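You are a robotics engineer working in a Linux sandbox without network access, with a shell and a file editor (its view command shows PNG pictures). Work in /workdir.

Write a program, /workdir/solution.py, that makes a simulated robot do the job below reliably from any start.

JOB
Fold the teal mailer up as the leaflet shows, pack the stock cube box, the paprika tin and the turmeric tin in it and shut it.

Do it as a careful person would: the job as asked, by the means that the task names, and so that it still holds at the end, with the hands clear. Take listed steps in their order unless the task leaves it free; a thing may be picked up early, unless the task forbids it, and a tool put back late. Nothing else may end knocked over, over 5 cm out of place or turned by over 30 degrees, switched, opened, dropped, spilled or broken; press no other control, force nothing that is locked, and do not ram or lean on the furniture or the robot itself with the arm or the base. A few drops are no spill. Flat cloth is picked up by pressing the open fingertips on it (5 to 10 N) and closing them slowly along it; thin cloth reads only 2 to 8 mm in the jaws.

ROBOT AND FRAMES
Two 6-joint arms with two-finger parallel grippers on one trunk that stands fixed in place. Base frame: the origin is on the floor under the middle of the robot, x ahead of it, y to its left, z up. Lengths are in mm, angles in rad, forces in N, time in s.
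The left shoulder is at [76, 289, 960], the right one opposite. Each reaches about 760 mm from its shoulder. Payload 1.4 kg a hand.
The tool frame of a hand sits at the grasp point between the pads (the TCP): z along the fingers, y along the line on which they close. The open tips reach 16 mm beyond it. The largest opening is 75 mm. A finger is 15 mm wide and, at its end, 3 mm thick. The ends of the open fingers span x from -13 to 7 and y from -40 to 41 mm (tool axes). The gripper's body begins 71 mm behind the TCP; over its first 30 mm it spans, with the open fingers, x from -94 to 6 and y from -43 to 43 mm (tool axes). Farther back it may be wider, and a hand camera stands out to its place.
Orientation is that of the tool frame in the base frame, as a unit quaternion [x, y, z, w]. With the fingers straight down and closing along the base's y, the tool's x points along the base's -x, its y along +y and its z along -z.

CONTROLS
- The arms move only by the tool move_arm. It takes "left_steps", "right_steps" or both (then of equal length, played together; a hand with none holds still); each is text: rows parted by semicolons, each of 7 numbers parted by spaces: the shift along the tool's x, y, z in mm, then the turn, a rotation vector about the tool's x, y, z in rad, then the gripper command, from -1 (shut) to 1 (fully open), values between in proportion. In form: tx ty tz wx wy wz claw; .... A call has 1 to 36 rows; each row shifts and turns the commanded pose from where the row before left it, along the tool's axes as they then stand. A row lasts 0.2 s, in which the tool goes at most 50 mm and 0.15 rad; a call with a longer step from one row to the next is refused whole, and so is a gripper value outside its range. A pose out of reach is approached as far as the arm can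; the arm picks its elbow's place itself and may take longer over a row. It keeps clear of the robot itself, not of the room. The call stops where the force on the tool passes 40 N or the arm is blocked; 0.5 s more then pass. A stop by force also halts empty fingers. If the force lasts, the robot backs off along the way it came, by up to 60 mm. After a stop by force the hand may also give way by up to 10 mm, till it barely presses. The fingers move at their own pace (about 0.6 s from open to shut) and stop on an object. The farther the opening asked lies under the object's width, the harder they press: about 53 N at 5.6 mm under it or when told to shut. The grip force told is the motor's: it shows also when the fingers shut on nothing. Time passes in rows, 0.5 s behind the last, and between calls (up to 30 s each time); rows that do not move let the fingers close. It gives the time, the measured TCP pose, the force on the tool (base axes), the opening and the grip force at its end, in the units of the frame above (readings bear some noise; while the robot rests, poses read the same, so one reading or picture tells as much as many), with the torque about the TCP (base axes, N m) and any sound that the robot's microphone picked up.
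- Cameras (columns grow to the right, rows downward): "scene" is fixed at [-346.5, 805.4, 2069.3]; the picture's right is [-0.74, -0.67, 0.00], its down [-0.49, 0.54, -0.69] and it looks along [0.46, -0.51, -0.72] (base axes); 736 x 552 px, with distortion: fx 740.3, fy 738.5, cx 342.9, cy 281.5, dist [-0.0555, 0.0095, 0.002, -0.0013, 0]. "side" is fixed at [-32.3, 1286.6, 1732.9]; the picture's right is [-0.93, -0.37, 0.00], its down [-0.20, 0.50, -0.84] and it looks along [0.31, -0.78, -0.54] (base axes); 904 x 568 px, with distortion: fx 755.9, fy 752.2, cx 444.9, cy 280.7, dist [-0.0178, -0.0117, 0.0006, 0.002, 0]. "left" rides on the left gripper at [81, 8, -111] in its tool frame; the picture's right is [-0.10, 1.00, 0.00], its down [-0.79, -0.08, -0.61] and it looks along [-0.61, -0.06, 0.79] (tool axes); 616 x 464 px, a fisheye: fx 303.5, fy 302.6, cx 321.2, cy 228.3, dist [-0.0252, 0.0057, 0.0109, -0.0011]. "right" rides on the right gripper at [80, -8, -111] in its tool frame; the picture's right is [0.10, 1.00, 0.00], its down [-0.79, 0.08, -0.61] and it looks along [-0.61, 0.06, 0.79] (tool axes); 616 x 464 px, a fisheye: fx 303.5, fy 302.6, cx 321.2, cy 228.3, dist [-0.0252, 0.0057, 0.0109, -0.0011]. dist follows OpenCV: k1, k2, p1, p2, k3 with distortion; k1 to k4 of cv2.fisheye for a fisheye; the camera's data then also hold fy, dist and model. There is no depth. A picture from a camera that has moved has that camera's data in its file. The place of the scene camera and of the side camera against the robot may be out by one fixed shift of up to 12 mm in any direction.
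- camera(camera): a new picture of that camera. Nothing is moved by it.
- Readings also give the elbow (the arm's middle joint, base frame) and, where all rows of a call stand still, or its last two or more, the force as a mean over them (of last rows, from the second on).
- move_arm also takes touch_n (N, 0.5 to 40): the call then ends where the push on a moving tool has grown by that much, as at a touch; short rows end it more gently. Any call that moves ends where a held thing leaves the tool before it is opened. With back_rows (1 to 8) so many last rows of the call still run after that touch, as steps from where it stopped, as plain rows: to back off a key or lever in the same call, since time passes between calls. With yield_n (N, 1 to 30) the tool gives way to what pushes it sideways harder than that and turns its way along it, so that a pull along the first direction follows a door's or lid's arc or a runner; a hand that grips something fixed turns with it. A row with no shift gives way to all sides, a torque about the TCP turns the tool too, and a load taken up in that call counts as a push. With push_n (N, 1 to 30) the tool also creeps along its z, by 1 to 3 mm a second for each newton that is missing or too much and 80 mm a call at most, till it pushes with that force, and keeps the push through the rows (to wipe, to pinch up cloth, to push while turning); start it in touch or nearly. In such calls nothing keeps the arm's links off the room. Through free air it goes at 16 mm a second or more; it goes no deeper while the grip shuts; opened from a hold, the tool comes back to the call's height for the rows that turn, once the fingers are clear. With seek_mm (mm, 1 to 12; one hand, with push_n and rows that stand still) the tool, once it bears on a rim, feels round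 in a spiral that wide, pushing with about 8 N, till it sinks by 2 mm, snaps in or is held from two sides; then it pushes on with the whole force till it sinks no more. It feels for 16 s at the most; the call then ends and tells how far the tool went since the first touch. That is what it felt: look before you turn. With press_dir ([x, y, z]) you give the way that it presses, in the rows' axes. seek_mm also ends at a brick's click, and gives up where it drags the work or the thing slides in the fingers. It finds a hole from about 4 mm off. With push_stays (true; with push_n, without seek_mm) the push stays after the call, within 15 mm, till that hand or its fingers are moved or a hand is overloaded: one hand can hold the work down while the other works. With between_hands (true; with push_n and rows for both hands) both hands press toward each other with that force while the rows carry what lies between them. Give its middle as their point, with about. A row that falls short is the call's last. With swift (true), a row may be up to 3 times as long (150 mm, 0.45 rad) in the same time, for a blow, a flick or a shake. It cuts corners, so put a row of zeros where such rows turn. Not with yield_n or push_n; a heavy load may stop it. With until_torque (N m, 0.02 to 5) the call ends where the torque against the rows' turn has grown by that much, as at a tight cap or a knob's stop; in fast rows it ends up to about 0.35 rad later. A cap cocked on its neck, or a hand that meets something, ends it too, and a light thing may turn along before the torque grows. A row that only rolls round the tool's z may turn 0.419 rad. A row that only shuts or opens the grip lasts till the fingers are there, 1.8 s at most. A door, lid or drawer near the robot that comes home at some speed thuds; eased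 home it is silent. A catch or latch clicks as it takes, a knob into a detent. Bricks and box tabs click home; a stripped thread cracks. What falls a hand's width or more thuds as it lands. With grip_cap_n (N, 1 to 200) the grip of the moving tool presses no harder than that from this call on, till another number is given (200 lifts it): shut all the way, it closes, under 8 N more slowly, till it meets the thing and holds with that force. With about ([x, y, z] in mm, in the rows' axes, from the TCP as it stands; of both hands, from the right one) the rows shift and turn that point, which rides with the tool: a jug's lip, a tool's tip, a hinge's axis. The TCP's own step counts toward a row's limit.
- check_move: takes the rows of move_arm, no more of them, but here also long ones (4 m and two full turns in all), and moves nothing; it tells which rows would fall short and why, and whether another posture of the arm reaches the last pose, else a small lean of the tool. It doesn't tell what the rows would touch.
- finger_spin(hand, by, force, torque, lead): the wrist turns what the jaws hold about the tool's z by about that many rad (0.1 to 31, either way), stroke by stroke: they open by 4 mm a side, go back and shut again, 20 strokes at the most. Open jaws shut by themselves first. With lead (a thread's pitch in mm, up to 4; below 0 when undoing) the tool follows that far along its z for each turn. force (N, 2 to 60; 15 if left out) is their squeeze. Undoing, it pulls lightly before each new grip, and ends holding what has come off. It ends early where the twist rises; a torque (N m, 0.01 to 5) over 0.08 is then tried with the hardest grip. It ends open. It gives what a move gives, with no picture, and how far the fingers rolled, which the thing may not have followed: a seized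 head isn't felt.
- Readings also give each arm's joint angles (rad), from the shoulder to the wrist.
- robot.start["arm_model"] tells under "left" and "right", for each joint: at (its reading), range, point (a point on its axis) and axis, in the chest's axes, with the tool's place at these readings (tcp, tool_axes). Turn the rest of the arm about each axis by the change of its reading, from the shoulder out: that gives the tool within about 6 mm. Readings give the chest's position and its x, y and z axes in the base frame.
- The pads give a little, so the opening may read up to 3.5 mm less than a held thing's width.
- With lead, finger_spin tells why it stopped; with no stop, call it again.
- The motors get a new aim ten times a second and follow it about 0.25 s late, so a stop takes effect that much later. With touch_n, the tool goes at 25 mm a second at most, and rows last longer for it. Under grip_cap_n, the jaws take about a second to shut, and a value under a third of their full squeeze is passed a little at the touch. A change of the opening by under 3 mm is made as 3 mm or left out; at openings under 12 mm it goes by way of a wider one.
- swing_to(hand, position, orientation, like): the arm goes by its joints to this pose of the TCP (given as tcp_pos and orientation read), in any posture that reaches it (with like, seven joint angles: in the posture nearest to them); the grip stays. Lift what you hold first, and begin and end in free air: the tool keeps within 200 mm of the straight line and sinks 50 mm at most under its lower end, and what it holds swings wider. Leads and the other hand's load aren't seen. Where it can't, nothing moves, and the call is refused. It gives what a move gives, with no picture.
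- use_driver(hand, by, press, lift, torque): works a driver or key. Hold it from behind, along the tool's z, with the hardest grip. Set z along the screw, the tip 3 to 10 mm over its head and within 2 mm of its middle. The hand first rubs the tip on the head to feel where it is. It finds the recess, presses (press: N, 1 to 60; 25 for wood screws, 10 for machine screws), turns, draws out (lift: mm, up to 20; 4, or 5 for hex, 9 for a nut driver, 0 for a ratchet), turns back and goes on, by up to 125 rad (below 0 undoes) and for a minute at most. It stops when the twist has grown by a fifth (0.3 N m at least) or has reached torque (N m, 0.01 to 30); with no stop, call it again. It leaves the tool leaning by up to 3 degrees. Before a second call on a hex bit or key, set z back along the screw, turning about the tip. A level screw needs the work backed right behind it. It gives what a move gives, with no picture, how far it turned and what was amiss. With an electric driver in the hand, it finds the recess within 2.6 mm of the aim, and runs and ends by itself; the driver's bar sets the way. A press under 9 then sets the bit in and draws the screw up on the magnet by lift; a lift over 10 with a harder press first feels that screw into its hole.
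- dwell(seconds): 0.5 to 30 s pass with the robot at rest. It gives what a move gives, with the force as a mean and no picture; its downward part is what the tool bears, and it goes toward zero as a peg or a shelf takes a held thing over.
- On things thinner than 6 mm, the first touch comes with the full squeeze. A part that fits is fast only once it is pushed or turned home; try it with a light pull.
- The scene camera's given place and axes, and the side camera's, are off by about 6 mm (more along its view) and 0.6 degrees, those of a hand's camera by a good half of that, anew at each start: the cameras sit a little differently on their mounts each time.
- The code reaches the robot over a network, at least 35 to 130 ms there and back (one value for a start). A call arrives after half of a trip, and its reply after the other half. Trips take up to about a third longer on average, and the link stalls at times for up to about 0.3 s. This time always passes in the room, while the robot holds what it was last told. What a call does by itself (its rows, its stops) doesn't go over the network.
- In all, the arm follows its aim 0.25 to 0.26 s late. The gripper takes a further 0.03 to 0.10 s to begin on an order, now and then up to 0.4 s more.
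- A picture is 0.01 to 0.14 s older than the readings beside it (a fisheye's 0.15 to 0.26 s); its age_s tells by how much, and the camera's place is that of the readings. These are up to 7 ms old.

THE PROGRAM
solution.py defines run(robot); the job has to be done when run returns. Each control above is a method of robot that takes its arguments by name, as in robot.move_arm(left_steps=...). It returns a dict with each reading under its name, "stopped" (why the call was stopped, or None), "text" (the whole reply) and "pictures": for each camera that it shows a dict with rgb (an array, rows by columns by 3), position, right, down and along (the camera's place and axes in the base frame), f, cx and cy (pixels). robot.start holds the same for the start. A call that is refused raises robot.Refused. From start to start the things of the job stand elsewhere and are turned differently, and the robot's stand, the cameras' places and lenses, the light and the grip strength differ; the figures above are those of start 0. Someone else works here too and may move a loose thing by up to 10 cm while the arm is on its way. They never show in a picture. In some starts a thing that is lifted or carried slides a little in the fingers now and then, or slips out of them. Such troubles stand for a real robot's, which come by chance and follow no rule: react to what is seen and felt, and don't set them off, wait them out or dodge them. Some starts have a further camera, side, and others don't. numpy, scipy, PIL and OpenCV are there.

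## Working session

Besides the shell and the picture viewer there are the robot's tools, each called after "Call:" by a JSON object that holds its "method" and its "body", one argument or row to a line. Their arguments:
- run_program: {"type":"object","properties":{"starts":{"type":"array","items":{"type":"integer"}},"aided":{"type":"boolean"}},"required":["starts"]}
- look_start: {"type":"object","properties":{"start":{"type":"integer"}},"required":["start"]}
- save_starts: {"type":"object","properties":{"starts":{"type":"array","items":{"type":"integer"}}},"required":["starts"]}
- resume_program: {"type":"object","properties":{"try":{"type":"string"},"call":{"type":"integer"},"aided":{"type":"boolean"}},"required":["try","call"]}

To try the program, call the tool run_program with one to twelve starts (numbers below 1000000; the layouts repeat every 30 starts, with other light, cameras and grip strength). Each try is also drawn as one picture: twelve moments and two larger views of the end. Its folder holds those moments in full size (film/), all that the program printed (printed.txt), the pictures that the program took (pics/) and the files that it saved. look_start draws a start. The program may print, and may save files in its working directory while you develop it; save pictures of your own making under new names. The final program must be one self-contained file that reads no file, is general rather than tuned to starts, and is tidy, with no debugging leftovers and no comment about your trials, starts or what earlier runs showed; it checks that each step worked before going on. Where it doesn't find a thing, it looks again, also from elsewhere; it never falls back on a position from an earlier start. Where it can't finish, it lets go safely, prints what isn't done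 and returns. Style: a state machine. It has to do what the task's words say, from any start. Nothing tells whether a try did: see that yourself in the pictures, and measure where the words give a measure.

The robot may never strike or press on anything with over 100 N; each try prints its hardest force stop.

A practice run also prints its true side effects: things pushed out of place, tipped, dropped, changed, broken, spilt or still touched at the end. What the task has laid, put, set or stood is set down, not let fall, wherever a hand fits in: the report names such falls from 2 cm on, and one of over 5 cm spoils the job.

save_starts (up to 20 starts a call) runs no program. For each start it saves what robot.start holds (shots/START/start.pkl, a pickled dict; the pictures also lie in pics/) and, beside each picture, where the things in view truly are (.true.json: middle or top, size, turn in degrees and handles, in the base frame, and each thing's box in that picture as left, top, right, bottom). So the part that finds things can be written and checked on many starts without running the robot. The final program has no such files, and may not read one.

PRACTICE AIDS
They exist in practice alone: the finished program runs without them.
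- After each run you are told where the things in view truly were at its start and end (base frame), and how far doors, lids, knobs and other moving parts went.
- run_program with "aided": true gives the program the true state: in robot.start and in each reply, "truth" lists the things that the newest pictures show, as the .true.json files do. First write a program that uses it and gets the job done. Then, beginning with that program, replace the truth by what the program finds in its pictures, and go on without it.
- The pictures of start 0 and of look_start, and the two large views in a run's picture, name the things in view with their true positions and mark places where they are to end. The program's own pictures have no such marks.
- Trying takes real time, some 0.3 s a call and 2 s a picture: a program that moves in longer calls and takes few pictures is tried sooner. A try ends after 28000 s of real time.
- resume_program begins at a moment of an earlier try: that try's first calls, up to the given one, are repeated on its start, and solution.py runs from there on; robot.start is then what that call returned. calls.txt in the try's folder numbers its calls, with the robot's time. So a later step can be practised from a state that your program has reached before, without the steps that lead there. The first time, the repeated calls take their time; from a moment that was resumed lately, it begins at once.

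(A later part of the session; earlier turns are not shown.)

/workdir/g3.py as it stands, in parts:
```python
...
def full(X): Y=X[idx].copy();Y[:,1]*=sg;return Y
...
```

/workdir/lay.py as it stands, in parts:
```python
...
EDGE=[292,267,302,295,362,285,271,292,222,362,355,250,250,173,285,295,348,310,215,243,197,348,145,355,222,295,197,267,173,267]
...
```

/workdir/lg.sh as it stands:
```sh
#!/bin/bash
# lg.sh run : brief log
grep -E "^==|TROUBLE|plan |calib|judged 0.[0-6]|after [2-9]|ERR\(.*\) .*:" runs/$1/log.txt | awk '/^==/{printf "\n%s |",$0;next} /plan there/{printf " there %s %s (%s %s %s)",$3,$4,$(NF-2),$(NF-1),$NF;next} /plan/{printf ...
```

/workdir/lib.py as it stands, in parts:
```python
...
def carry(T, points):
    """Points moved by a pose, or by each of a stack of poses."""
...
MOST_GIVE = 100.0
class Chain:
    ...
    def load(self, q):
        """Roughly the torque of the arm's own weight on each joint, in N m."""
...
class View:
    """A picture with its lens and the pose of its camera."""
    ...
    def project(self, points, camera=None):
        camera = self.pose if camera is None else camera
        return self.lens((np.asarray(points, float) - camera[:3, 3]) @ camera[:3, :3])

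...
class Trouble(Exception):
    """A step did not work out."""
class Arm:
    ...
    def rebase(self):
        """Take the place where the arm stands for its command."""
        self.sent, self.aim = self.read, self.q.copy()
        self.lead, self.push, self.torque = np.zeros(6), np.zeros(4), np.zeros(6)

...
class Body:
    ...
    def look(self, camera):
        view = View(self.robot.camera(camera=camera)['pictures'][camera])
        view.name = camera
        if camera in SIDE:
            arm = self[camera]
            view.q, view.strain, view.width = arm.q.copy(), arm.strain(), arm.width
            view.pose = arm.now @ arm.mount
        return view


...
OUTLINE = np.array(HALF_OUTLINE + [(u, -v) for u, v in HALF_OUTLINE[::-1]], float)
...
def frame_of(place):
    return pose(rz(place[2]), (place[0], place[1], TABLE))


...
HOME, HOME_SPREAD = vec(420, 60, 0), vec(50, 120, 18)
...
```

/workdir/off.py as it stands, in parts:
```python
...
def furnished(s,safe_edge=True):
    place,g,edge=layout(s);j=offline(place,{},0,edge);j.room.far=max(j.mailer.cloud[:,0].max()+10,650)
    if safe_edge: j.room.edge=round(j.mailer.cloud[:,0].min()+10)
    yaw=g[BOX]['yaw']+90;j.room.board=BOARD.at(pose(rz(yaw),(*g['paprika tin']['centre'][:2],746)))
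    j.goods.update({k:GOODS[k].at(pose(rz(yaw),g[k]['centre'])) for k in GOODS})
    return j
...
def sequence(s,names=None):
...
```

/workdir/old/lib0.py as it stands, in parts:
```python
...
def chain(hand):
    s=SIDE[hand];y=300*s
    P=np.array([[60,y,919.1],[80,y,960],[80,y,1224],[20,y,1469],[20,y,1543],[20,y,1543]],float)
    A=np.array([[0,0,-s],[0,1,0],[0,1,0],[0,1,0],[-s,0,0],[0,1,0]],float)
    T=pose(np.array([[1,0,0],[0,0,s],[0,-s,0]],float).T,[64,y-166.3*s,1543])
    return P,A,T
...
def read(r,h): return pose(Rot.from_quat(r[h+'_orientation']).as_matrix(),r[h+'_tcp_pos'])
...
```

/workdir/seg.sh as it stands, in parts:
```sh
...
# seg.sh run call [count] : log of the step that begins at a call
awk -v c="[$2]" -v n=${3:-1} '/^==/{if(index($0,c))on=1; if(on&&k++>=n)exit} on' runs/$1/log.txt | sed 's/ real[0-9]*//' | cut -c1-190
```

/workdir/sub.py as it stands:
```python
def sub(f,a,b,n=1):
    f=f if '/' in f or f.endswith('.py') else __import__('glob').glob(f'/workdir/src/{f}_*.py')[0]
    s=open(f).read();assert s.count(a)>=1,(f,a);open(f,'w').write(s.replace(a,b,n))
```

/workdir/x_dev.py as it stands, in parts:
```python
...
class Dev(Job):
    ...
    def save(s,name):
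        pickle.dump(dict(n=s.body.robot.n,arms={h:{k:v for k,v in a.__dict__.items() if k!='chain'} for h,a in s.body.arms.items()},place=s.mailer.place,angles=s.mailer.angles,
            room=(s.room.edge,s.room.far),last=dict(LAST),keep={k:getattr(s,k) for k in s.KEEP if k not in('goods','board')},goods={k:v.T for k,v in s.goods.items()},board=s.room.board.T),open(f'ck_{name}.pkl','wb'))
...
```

```bash
cd /workdir; python - <<'E'
from sub import sub
sub('a',"MOST_GIVE = 100.0\n","")
sub('a',"        self.side = side\n","        self.side, self.most_give = side, 92.0\n")
sub('a',"return torque * MOST_GIVE / np.maximum(give, MOST_GIVE)","return torque * self.most_give / np.maximum(give, self.most_give)")
sub('c','''                for arm in self.arms.values():
                    arm.rebase()
                raise Trouble(stop)''','''                for hand, arm in self.arms.items():
                    if f'({hand} hand): the arm was blocked' in stop and arm.torque.any():
                        arm.chain.most_give = max(68.0, arm.chain.most_give - 8)
                    arm.rebase()
                raise Trouble(stop)''')
sub('l',"            if share < 0.8:\n                self.go","            if share < 1.12:\n                self.go")
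E
./lg.sh 098_start68 | cut -c1-220; for s in 70 72 76 78 79; do ./lg.sh 098_start$s | sed 's/ERR.*//' | cut -c1-170 | grep -E "TROUBLE|there| [0-9][0-9]+\.[0-9] m"; done
```

```text
   calibrated [371.2 190.8 -7.9] [2 1 3 2 2 1 4 2 2 1 2 3 2 2 2 2 2 3 3 2] M(376,186,-9)
lift left wing [57] t92 | 0.4 m6.4 0.0 m14.4
raise back wall [75] t127 | 0.4 m6.5
set back wall [108] t186 | 12.9 m1.9 there 1.6 m5.1 (459 150 19) 0.7 m10.7
set back wall [128] t220 | 76.1 m3.6 there 1.7 m4.2 (450 186 13) 11.1 m11.6
set back wall [148] t249 | 1.0 m4.1 ERR(1,-0,0) eRB:-31/-1
crease front wall [180] t315 | 2.0 m2.7
set front wall [200] t367 | 47.6 m-1.2 there 2.1 m8.8 (420 180 -19) 0.1 m8.5
set front wall [215] t415 | 1.4 m8.2
turn left back ear in [248] t517 | 26.4 m-3.8 there 10.9 m0.7 (425 180 3) 0.3 m8.9
turn left back ear in [263] t608 | 11.8 m2.0 there 6.0 m4.7 (369 178 -3) 0.1 m19.9
turn left back ear in [278] t661 | 9.6 m1.6
turn left front ear in [307] t724 | 5.0 m2.8
turn right back ear in [335] t780 | 3.1 m2.7
turn right front ear in [362] t838 | 7.3 m-1.1 there 4.7 m0.1 (435 218 13)
crease right side [391] t911 | 5.4 m2.4
roll right side in [413] t973 | 15.2 m-1.6 there 4.6 m6.0 (458 153 18) 0.6 m11.6
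roll right side in [429] t1019 | 5.5 m4.6 ERR(0,-0,-0) eRF:85/90 eRB:83/90
flatten left wing [472] t1091 | 2.7 m6.1 ERR(-1,-0,-0) eRF:85/90 eRB:83/90
crease left side [496] t1138 | 1371365.0 m-316.8 there 4.9 m-3.3 (394 60 9) 0.1 m9.1 ERR(-1,0,-1) eRF:85/90 eRB:83/90
crease left side [512] t1182 | 1.0 m6.7 ERR(-1,0,-0) eRF:85/90 eRB:83/90
roll left side in [532] t1233 | 5.1 m4.7 ERR(-1,0,-0) eRF:85/90 eRB:83/90
fold flap [574] t1304 | 3.9 m0.0   TROUBLE the left hand cannot reach [485 150 899] ERR(-0,-0,-0) eRF:85/90 eRB:83/90
fold flap [602] t1363 | 74.2 m9.9 there 0.1 m10.4 (420 60 0) 22.6 m17.4 ERR(-1,-0,-0) eRF:85/90 eRB:83/90
fold flap [617] t1400 | 0.0 m10.4   TROUBLE the mailer has moved ERR(-1,0,-0) eRF:85/90 eRB:83/90
fold flap [632] t1435 | 0.0 m10.4 ERR(-1,-3,-1) eRF:85/90 eRB:83/90
fold right wing [663] t1499 | 14.1 m0.6 there 1.9 m5.8 (393 58 5) 0.0 m19.7 ERR(-2,1,-0) eRF:85/90 eRB:83/90
fold right wing [678] t1542 | 1.6 m7.4   TROUBLE no clear way for the left hand B=90 ERR(-3,0,-0) eRF:85/90 eRB:83/90
fold left wing [709] t1620 | 18.3 m0.1 there 8.7 m2.8 (414 61 2) 0.0 m19.9 ERR(-2,-0,-0) eRF:85/90 eRB:83/90
fold left wing [725] t1662 | 17.4 m-2.8 there 11.3 m1.8 (417 68 1) 0.0 m19.9 ERR(-2,-0,-0) eRF:85/90 eRB:83/90
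fold left wing [741] t1711 | 17.5 m-0.4 ERR(-2,1,-0) eRF:85/90 eRB:83/90
pack turmeric tin [771] t1778 | 3.0 m2.3 ERR(-2,-0,-0) eRF:85/90 eRB:83/90
pack paprika tin [796] t1822 | 3.9 m2.8 ERR(-2,-1,-0) eRF:85/90 eRB:83/90
pack stock cube box [821] t1866 | 3.5 m3.6 ERR(-2,-0,-0) eRF:85/90 eRB:83/90
tuck flap in [851] t1914 | 3.1 m6.3   judged 0.72 after 3 M(395,86,-1) lid=30 flap=74 ERR(-1,1,-0) eRF:85/90 eRB:83/90
pack stock cube box [883] t1967 | 247.2 m-20.9 there 170.6 m-19.4 (423 69 -13) 961.5 m-23.9 303.7 m-14.4 50.0 m1.8   judged 0.65 after 1 M(404,89,-2) lid=37 flap=77 ERR(-2,1,-0) eRF:85/90 eRB:83/90   TROUBLE the right ha
fold left wing [948] t2113 | 195.7 m-12.7 there 155.0 m-11.0 (436 118 7) 471.7 m-19.3 691.6 m-22.9 720.0 m-14.0   TROUBLE the mailer cannot be moved   judged 0.65 after 1 ERR(-1,-0,-0) eRF:85/90 eRB:83/90 oL:99/90 wL:87/
tuck flap in [954] t2133 | 1.7 m7.1   judged 0.61 after 14 M(401,102,-4) F=89 B=91 lid=42 flap=77 ERR(-1,-0,-0) eRF:85/90 eRB:83/90 oL:97/90 wL:87/96
tuck flap in [981] t2179 | 1.7 m6.5   TROUBLE the right hand cannot reach [479 77 754]   TROUBLE right hand out of reach, approached as far as the arm can: row 11 (row 11: joint 4 at its end (1 is at the shoulder); short

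set back wall [125] t208 | 7.4 m0.2 there 0.8 m5.6 (449 78 -3) 0.1 m11.2
turn left back ear in [231] t436 | 7.2 m-1.4 there 5.8 m4.5 (413 93 3)
crease right side [342] t757 | 857.0 m-25.5 there 0.1 m9.0 (420 74 0) 0.3 m12.1
roll right side in [376] t836 | 9.4 m0.2 there 10.0 m2.9 (411 69 -1) 
fold right wing [532] t1171 | 9.0 m3.6 there 8.3 m2.6 (418 -11 -9) 
pack paprika tin [591] t1309 | 3.0 m2.5   TROUBLE the paprika tin has moved 
lift left wing [57] t89 | 35.0 m-0.6 there 0.3 m6.9 (419 85 2) 0.1 m15.1
turn left back ear in [234] t411 | 10.5 m-1.7 there 8.8 m1.4 (417 87 2) 
crease right side [402] t819 | 27585.4 m-96.7 there 4.4 m7.3 (393 159 22) 0.6 m9.6 
crease right side [422] t860 | 61.7 m-2.5 there 0.3 m11.5 (404 77 8) 12.6 m0.2 
roll right side in [565] t1130 | 2.7 m0.5   TROUBLE the mailer has moved
lift left wing [57] t87 | 6.0 m3.0 there 2.2 m6.6 (414 223 11) 3.2 m1.7   judged 0.65 after 1 M(438,228,742,7)
set back wall [127] t205 | 16.5 m4.5 there 3.3 m4.2 (472 230 12) 1.4 m7.0   judged 0.58 after 14 
set front wall [199] t370 | 206.6 m-8.6
set back wall [109] t186 | 47.3 m-1.7 there 4.5 m3.3 (463 197 2) 2.9 m0.6   TROUBLE the right hand cannot reach [467 64 760]
set back wall [130] t226 | 8.4 m0.3 there 9.0 m0.9 (425 204 -3) 
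set back wall [162] t296 | 497.6 m-2.0 there 3.1 m1.5 (465 194 7) 1794.2 m-19.7 169.4 m5.3
set back wall [176] t336 | 28.9 m-2.9 there 4.8 m-1.5 (468 184 18) 1177.4 m-20.3 1008.3 m-19.7 120.4 m0.3   TROUBLE the fingers did not shut on the card
set back wall [189] t372 | 25.3 m-2.6
crease front wall [214] t430 | 21.3 m7.2 there 1.5 m6.9 (444 197 -10) 15.6 m6.3
set front wall [248] t560 | 90.7 m-6.4
set back wall [113] t178 | 7.6 m2.6 there 2.6 m-0.0 (458 176 5) 0.2 m9.8
set front wall [185] t320 | 27.4 m-0.3 there 2.4 m9.2 (404 181 -20) 0.1 m8.5
turn left back ear in [233] t421 | 14.1 m-2.1
```

```bash
cd /workdir; cat lay.py; for s in 76 78; do grep -vE "^  (judged|confirmed|enter|felt|[0-9]+\.[0-9] lag)" runs/098_start$s/log.txt | sed 's/ERR.*//; s/ [toi][LR]=[-0-9]*//g; s/ real[0-9]*//' | cut -c1-150 | tail -n +8; done
```

```text
import json,glob,numpy as np
EDGE=[292,267,302,295,362,285,271,292,222,362,355,250,250,173,285,295,348,310,215,243,197,348,145,355,222,295,197,267,173,267]
def layout(s):
    T={}
    for f in glob.glob(f'/workdir/shots/{s}/pics/*.true.json'):
        for t in json.load(open(f))['things']: T[t['name']]=t
    m=T['teal mailer'];place=np.array([*m['centre'][:2],(m['yaw']+180)%180-90])
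    g={k:T.get(k) for k in('stock cube box','paprika tin','turmeric tin','goods board')}
    return place,g,EDGE[s]
  lag [-8.6 -1.9] [-10 -5.4] M(466,240,742,4)
  lag [-9.4 -3.7] [-5.8 -10.3] M(451,236,742,5)
  lag [-8 -3] [-4.3 -12 ] M(439,228,742,7)
  lag [-8 -2.7] [-4.5 -11.6] M(439,228,7)
  lag [-8 -2.7] [-6.5 -10.1] M(438,228,7)
  SEEN (431.8,233.9,7.3) F=1 flap=-1 eLF=2 eRF=1 wL=-1 
== lift the left wing [77] t120
  plan 0.3 m6.1 113 43 29 186 32 5 5 92 -43 -20
  plan 0.1 m9.2 21
  shut w55.1 M(439,231,742,7)
  lifted w44.5 M(439,230,742,7) wL=44
  SEEN (432.0,236.5,7.9) flap=1 eLF=1 eLB=-1 wL=18 
== raise the back wall [94] t148
  plan 0.3 m6.2 113 43 30 186 32 5 12 89 -44 -22
  took w2.9
  held
  SEEN (432.4,235.8,7.9) F=1 B=59 lid=1 eLF=1 eRF=-1 eLB=1 wL=23 
== set the back wall [127] t205
  plan 16.5 m4.5 68 -17 -1 47 17 143 -47 43 97 -48 -15
  plan there 3.3 m4.2 67 -17 -2 47 15 147 -78 29 96 -47 -12 472 230 12
  plan 1.4 m7.0 -40 -12 5 -2 130 -46 -25 7 -8 127 -7 -0
  lag [1.8 -3 ] [3.9 -1.3] M(440,231,8)
  lag [4.7 -3.3] [2 -0.3] M(447,229,9)
  lag [6.6 -2 ] [0.4 0 ] M(457,228,10)
  lag [5.1 2.3] [-1.8 2.1] M(471,225,11)
  lag [3 2.3] [-3.4 3.3] M(473,224,11)
  lag [1.8 2.3] [-4.7 4.3]
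  SEEN (467.1,230.4,11.5) F=3 B=56 lid=1 flap=1 eLF=-2 eRF=-3 eRB=-1 wL=23 wR=1 
== set the back wall [147] t249
  plan 1.3 m3.5 65 -17 -1 45 17 147 -74 36 101 -48 -16
  held M(476,220,7) eLB=-53
  SEEN (469.8,224.8,7.9) F=1 B=93 flap=1 eLF=-2 eLB=-29 eRB=-31 wL=23 wR=1 
== crease the front wall [179] t321
  plan 3.0 m4.5 65 23 -37 39 81 48
  took w2.3 M(476,220,742,7) B=93
  tipped F[-2.1 1.7 14.5] M(443,211,793,6,t60) F=60 B=97
  free M(465,213,772,7,t31) F=30 B=95
  SEEN (467.5,223.9,7.3) F=29 B=91 lid=2 flap=3 eLF=-2 eLB=-29 eRB=-31 wL=24 wR=1 
== set the front wall [199] t370
  plan 206.6 m-8.6 -16 -19 -49 33 134 -14 -54
  SEEN (374.3,211.8,-14.7) F=-1 lid=1 eRF=1 wL=18 
== raise the back wall [75] t129
  plan 2.1 m4.7 119 41 23 186 34 5 -2 89 -40 -25
  took w2.2 M(376,208,-15) wL=34
  held lid=12
  SEEN (376.1,212.3,-15.2) F=-1 B=59 lid=1 flap=1 eRB=1 wL=21 
== set the back wall [109] t186
  plan 47.3 m-1.7 62 -26 -1 40 9 137 -60 45 108 -24 -28
  plan there 4.5 m3.3 67 -21 1 41 11 143 -91 41 80 -45 -13 463 197 2
  plan 2.9 m0.6 -35 -14 7 -2 126 -38 -12 8 -1 131 4 3
  lag [7.4 -0.2] [9.7 -0.2] M(390,208,-14)
  lag [2.7 0.7] [1.3 1.8] M(413,206,-11)
  lag [-1.8 -1.2] [-1.9 0.7] M(434,203,-9)
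  lag [-4 -2.4] [0.1 4.4] M(451,198,-6)
  lag [-4.4 -2 ] [-3.8 0.9]
  lag [-4.1 -2.1] [-4.2 0.7]
  TROUBLE the right hand cannot reach [467 64 760]
  SEEN (449.7,201.0,-5.7) F=-1 B=55 flap=1 eRF=-1 eLB=-1 wL=22 
== set the back wall [130] t226
  plan 8.4 m0.3 68 -26 0 40 7 144 -75 39 104 -41 -23
  plan there 9.0 m0.9 66 -22 1 38 20 142 -75 39 105 -33 -27 425 204 -3
  held B=158 eLB=-63
  SEEN (390.0,173.9,-9.3) F=-1 B=80 lid=-15 eLF=1 eRF=2 eLB=-31 eRB=-35 wL=33 wR=4 
== set the back wall [162] t296
  plan 497.6 m-2.0 65 -20 2 42 16 140 -67 38 96 -32 -18
  plan there 3.1 m1.5 69 -13 -2 46 16 147 -87 27 93 -43 -12 465 194 7
  plan 1794.2 m-19.7 80 -166 7 21
  plan 169.4 m5.3 86 48 1 33
  took w2.4 M(391,171,742,-10,t1) B=83 lid=-24 flap=5
  carried M(448,182,743,-1) B=86 lid=-23
  SEEN (448.2,186.6,-0.2) F=-1 B=86 lid=-23 flap=2 eLF=1 eRF=2 eLB=-35 eRB=-36 wL=29 wR=1 
== set the back wall [176] t336
  plan 28.9 m-2.9 70 -21 1 43 12 144 -80 29 94 -42 -15
  plan there 4.8 m-1.5 70 -10 -1 45 17 145 -82 28 97 -44 -12 468 184 18
  plan 1177.4 m-20.3 84 -140 51 42
  plan 1008.3 m-19.7 89 -132 6 13
  plan 120.4 m0.3 93 109 7 5
  took w0.0
  TROUBLE the fingers did not shut on the card
  SEEN (447.4,187.5,0.0) F=-1 B=86 lid=-23 flap=2 eLF=1 eRF=3 eLB=-35 eRB=-36 wL=29 
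== set the back wall [189] t372
  plan 25.3 m-2.6 71 -21 -5 43 14 144 -83 37 93 -41 -13
  held
  SEEN (449.1,187.5,-0.4) F=-1 B=91 lid=-24 flap=2 eLF=1 eRF=2 eLB=-35 eRB=-36 wL=31 wR=-1 
== crease the front wall [214] t430
  plan 21.3 m7.2 70 36 -37 37 83 48
  plan there 1.5 m6.9 72 28 -38 38 79 48 444 197 -10
  plan 15.6 m6.3 82 44 2 11
  took w2.2 M(450,183,742,-1) B=91
  carried M(442,190,743,-10,t1) B=90
  SEEN (442.8,196.0,-10.0) F=-1 B=89 lid=-22 flap=1 eLF=1 eRF=2 eLB=-35 eRB=-36 wL=29 
== crease the front wall [228] t505
  plan 0.9 m5.7 70 30 -38 37 80 48
  took w2.2 M(443,190,742,-11)
  tipped F[-0.8 2.4 14.6] M(409,189,791,-13,t57) F=56 B=95 lid=-18
  free M(430,186,771,-12,t29) F=28 B=93 lid=-20
  SEEN (440.5,196.3,-10.4) F=28 B=88 lid=-21 flap=1 eLF=1 eRF=2 eLB=-35 eRB=-37 wL=29 
== set the front wall [248] t560
  plan 90.7 m-6.4 -11 -12 -28 26 30 15 -59
```

```bash
cd /workdir; cat src/[a-y]_*.py > lib.py; export OMP_NUM_THREADS=1 OPENBLAS_NUM_THREADS=1; cat > /tmp/sq.py <<'E'
exec(open('/workdir/off.py').read())
for s in sys.argv[1:]: sequence(int(s))
E
nohup python /tmp/sq.py 16 4 > /tmp/sq1.txt 2>&1 &
nohup python /tmp/sq.py 18 28 > /tmp/sq2.txt 2>&1 &
cat > /tmp/t6.py <<'E'
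exec(open('/workdir/off.py').read())
from PIL import Image,ImageDraw
L=[4,13,15,16,18,28,1,2,8,9,20,21];W=330;S=.4
im=Image.new('RGB',(W*4,W*3),'white');d=ImageDraw.Draw(im)
for i,s in enumerate(L):
    j=furnished(s);f=lambda P:[(i%4*W+W/2-S*(y-60),i//4*W+W-10-S*(x-100)) for x,y in np.asarray(P)[:,:2]]
    d.line(f([(EDGE[s],-340),(EDGE[s],450)]),fill='black');d.line(f([(j.room.edge,-340),(j.room.edge,450)]),fill='grey');d.line(f([(j.room.far,-340),(j.room.far,450)]),fill='blue')
    d.polygon(f(carry(j.mailer.frame,np.c_[OUTLINE,OUTLINE[:,0]*0])),fill=(90,200,190));d.polygon(f(carry(frame_of(HOME),np.c_[OUTLINE,OUTLINE[:,0]*0])),outline='red')
    d.polygon(f(carry(j.room.board.T,np.array([(135,60,0),(135,-60,0),(-135,-60,0),(-135,60,0.)]))),outline='brown',fill=(230,190,130))
    for k,g in j.goods.items():
        (x,y),=f([g.T[:3,3]]);d.ellipse([x-8,y-8,x+8,y+8],fill={'s':'green','p':'red','t':'yellow'}[k[0]])
    d.text((i%4*W+5,i//4*W+5),f'L{s} {np.round(j.mailer.place)} b{np.round(j.room.board.T[:2,3])}',fill='black')
im.save('/tmp/v.png')
E
python /tmp/t6.py; python -c "
import json,glob
for f in glob.glob('shots/16/pics/*scene.true.json'):
    for t in json.load(open(f))['things']:
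        if 'mailer' not in t['name']: print({k:v for k,v in t.items() if k not in ('box',)})"
```

```text
{'name': 'stock cube box', 'centre': [659.0, -114.0, 762.0], 'size': [68.0, 36.0, 20.0], 'yaw': -101.0, 'tilt': 0, 'foot_top_z': [752.0, 772.0]}
{'name': 'paprika tin', 'centre': [576.0, -98.0, 762.0], 'size': [44.0, 44.0, 20.0], 'yaw': -101.0, 'tilt': 0, 'foot_top_z': [752.0, 772.0]}
{'name': 'turmeric tin', 'centre': [492.0, -82.0, 762.0], 'size': [44.0, 44.0, 20.0], 'yaw': -101.0, 'tilt': 0, 'foot_top_z': [752.0, 772.0]}
```

View /tmp/v.png

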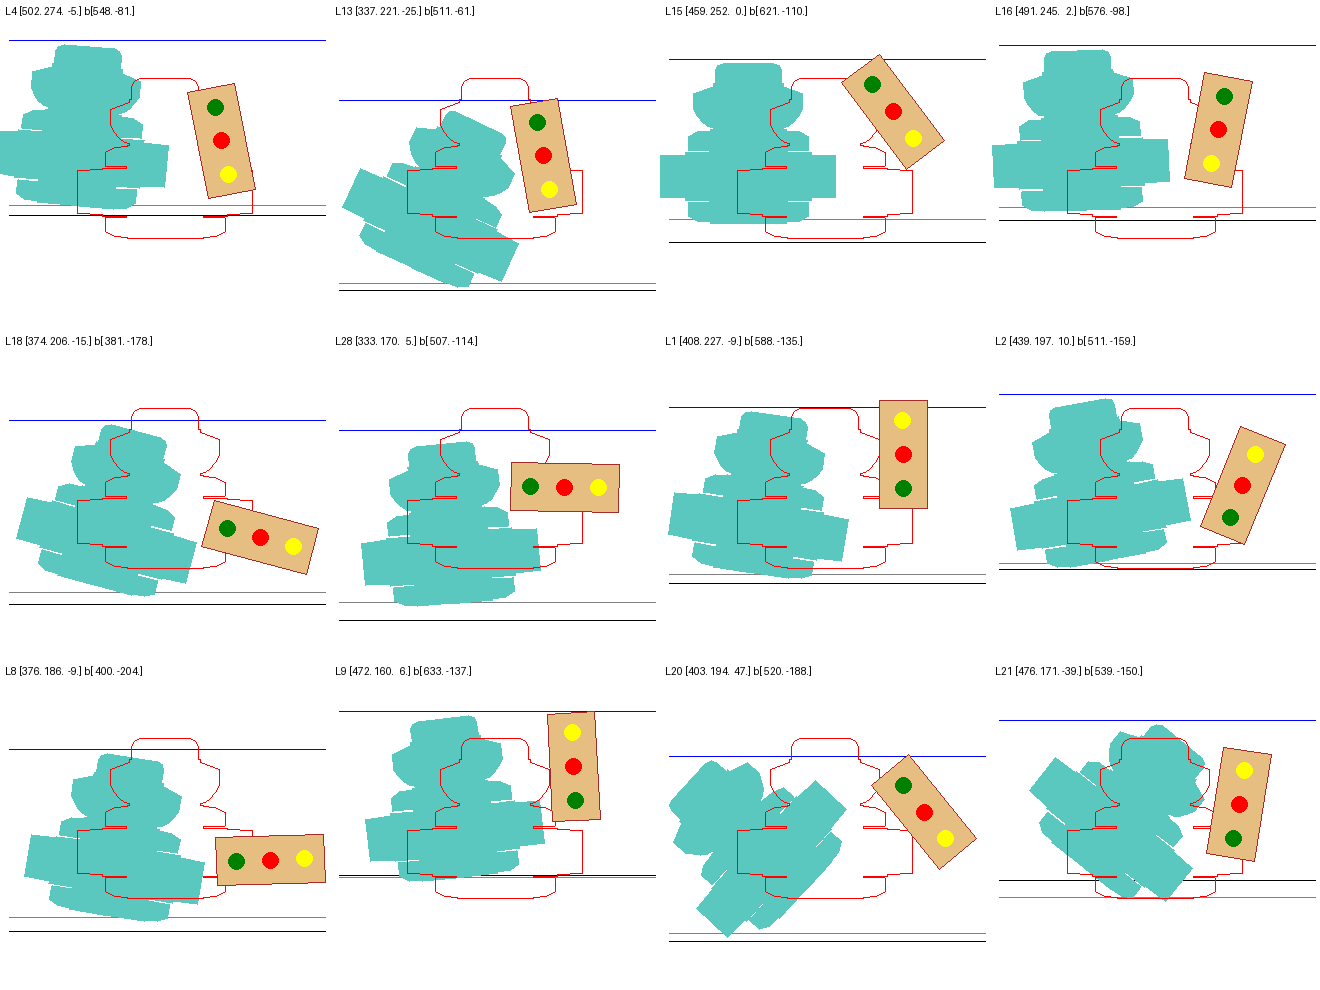

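```bash
cd /workdir; cat > /tmp/t7.py <<'E'
exec(open('/workdir/off.py').read())
L=[4,13,15,16,18,28,1,2,8,9,20,21];out=[]
M=np.dstack(np.meshgrid(np.arange(900,120,-2.4),np.arange(150,-640,-2.4),indexing='ij'))
for s in L:
    st=pickle.load(open(f'/workdir/shots/{s}/start.pkl','rb'));v=View(st['pictures']['scene'])
    im=cv2.remap(v.rgb,np.float32(v.project(np.dstack([M,np.full(M.shape[:2],745)]))),None,cv2.INTER_LINEAR)
    for y in (0,-200,-400): cv2.line(im,(int((150-y)/2.4),0),(int((150-y)/2.4),12),(255,0,0),2)
    cv2.putText(im,f'L{s}',(4,30),0,.6,(0,0,255),2);out.append(im)
cv2.imwrite('/tmp/v.png',np.vstack([np.hstack(out[k:k+4]) for k in (0,4,8)])[...,::-1])
E
python /tmp/t7.py; cat /tmp/sq1.txt /tmp/sq2.txt
```

```text
(no output)
```

View /tmp/v.png

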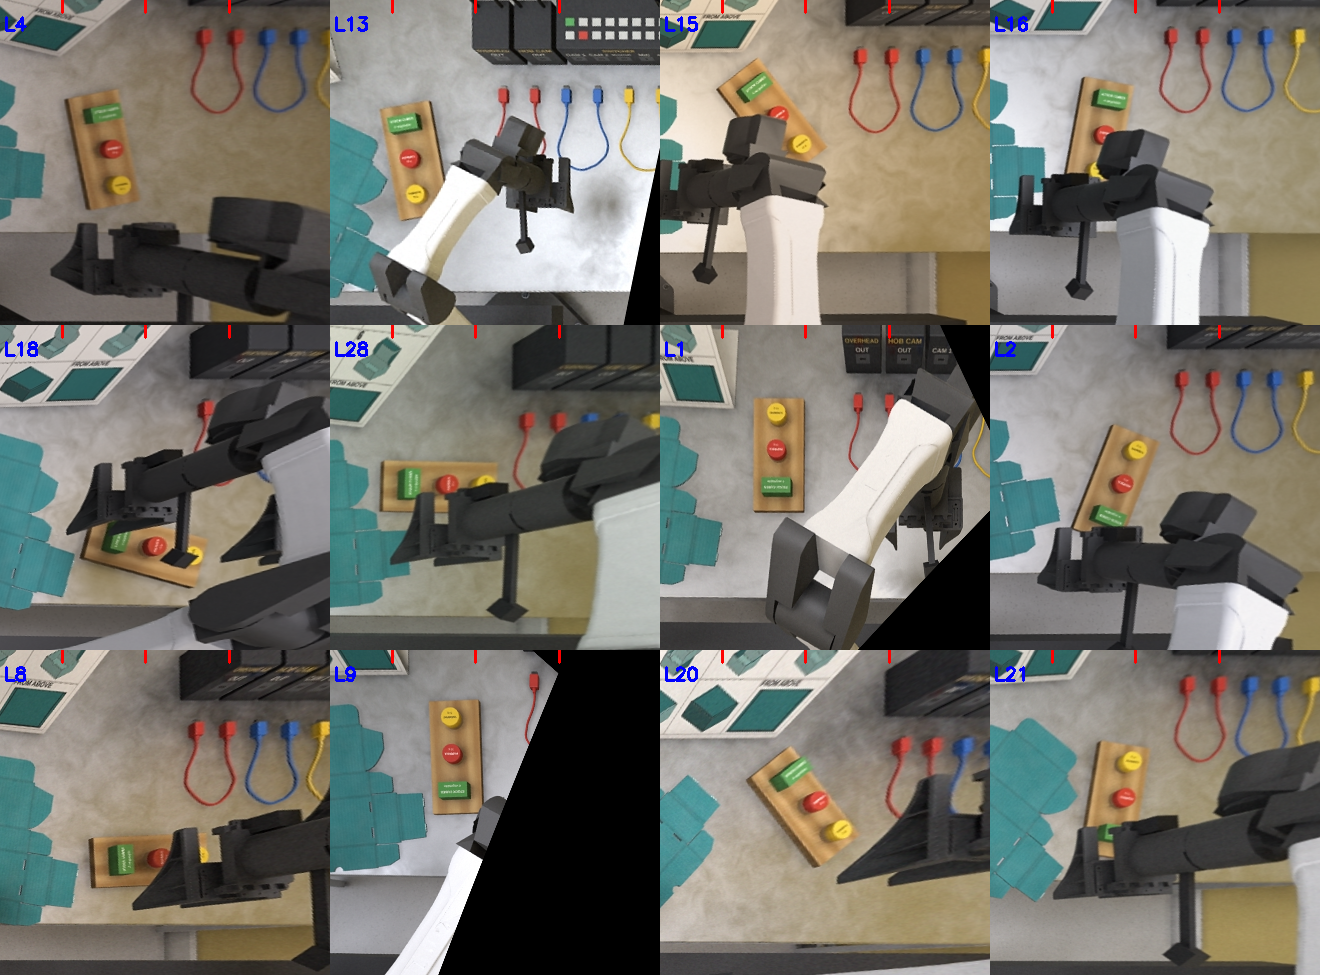

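```bash
cd /workdir; ps aux | grep python | grep -v grep; cat /tmp/sq1.txt /tmp/sq2.txt; wc -l src/*.py; ls
```

```text
   186 src/a_geom.py
   136 src/b_cam.py
   177 src/c_arm.py
    84 src/d_flat.py
   122 src/e_model.py
   265 src/f_room.py
   364 src/g_hands.py
   399 src/h_folds.py
    58 src/i_goods.py
   122 src/j_pack.py
   235 src/k_judge.py
   188 src/l_look.py
   112 src/m_job.py
     4 src/n_run.py
    56 src/z_dev.py
  2508 total
bak
e.py
e2.py
g1.py
g2.py
g3.py
guard_data.pkl
guard_fit.pkl
lay.py
lg.sh
lib.py
mk.sh
mont.py
off.py
old
parts.py
pics
pr.sh
r1.py
r2.py
rect.py
runs
seg.sh
shots
solution.py
src
start0
sub.py
summ.py
top.py
vis.py
vt.py
x_cal.py
x_dev.py
x_f.py
x_pin2.py
x_pin3.py
x_pinch.py
x_util.py
```

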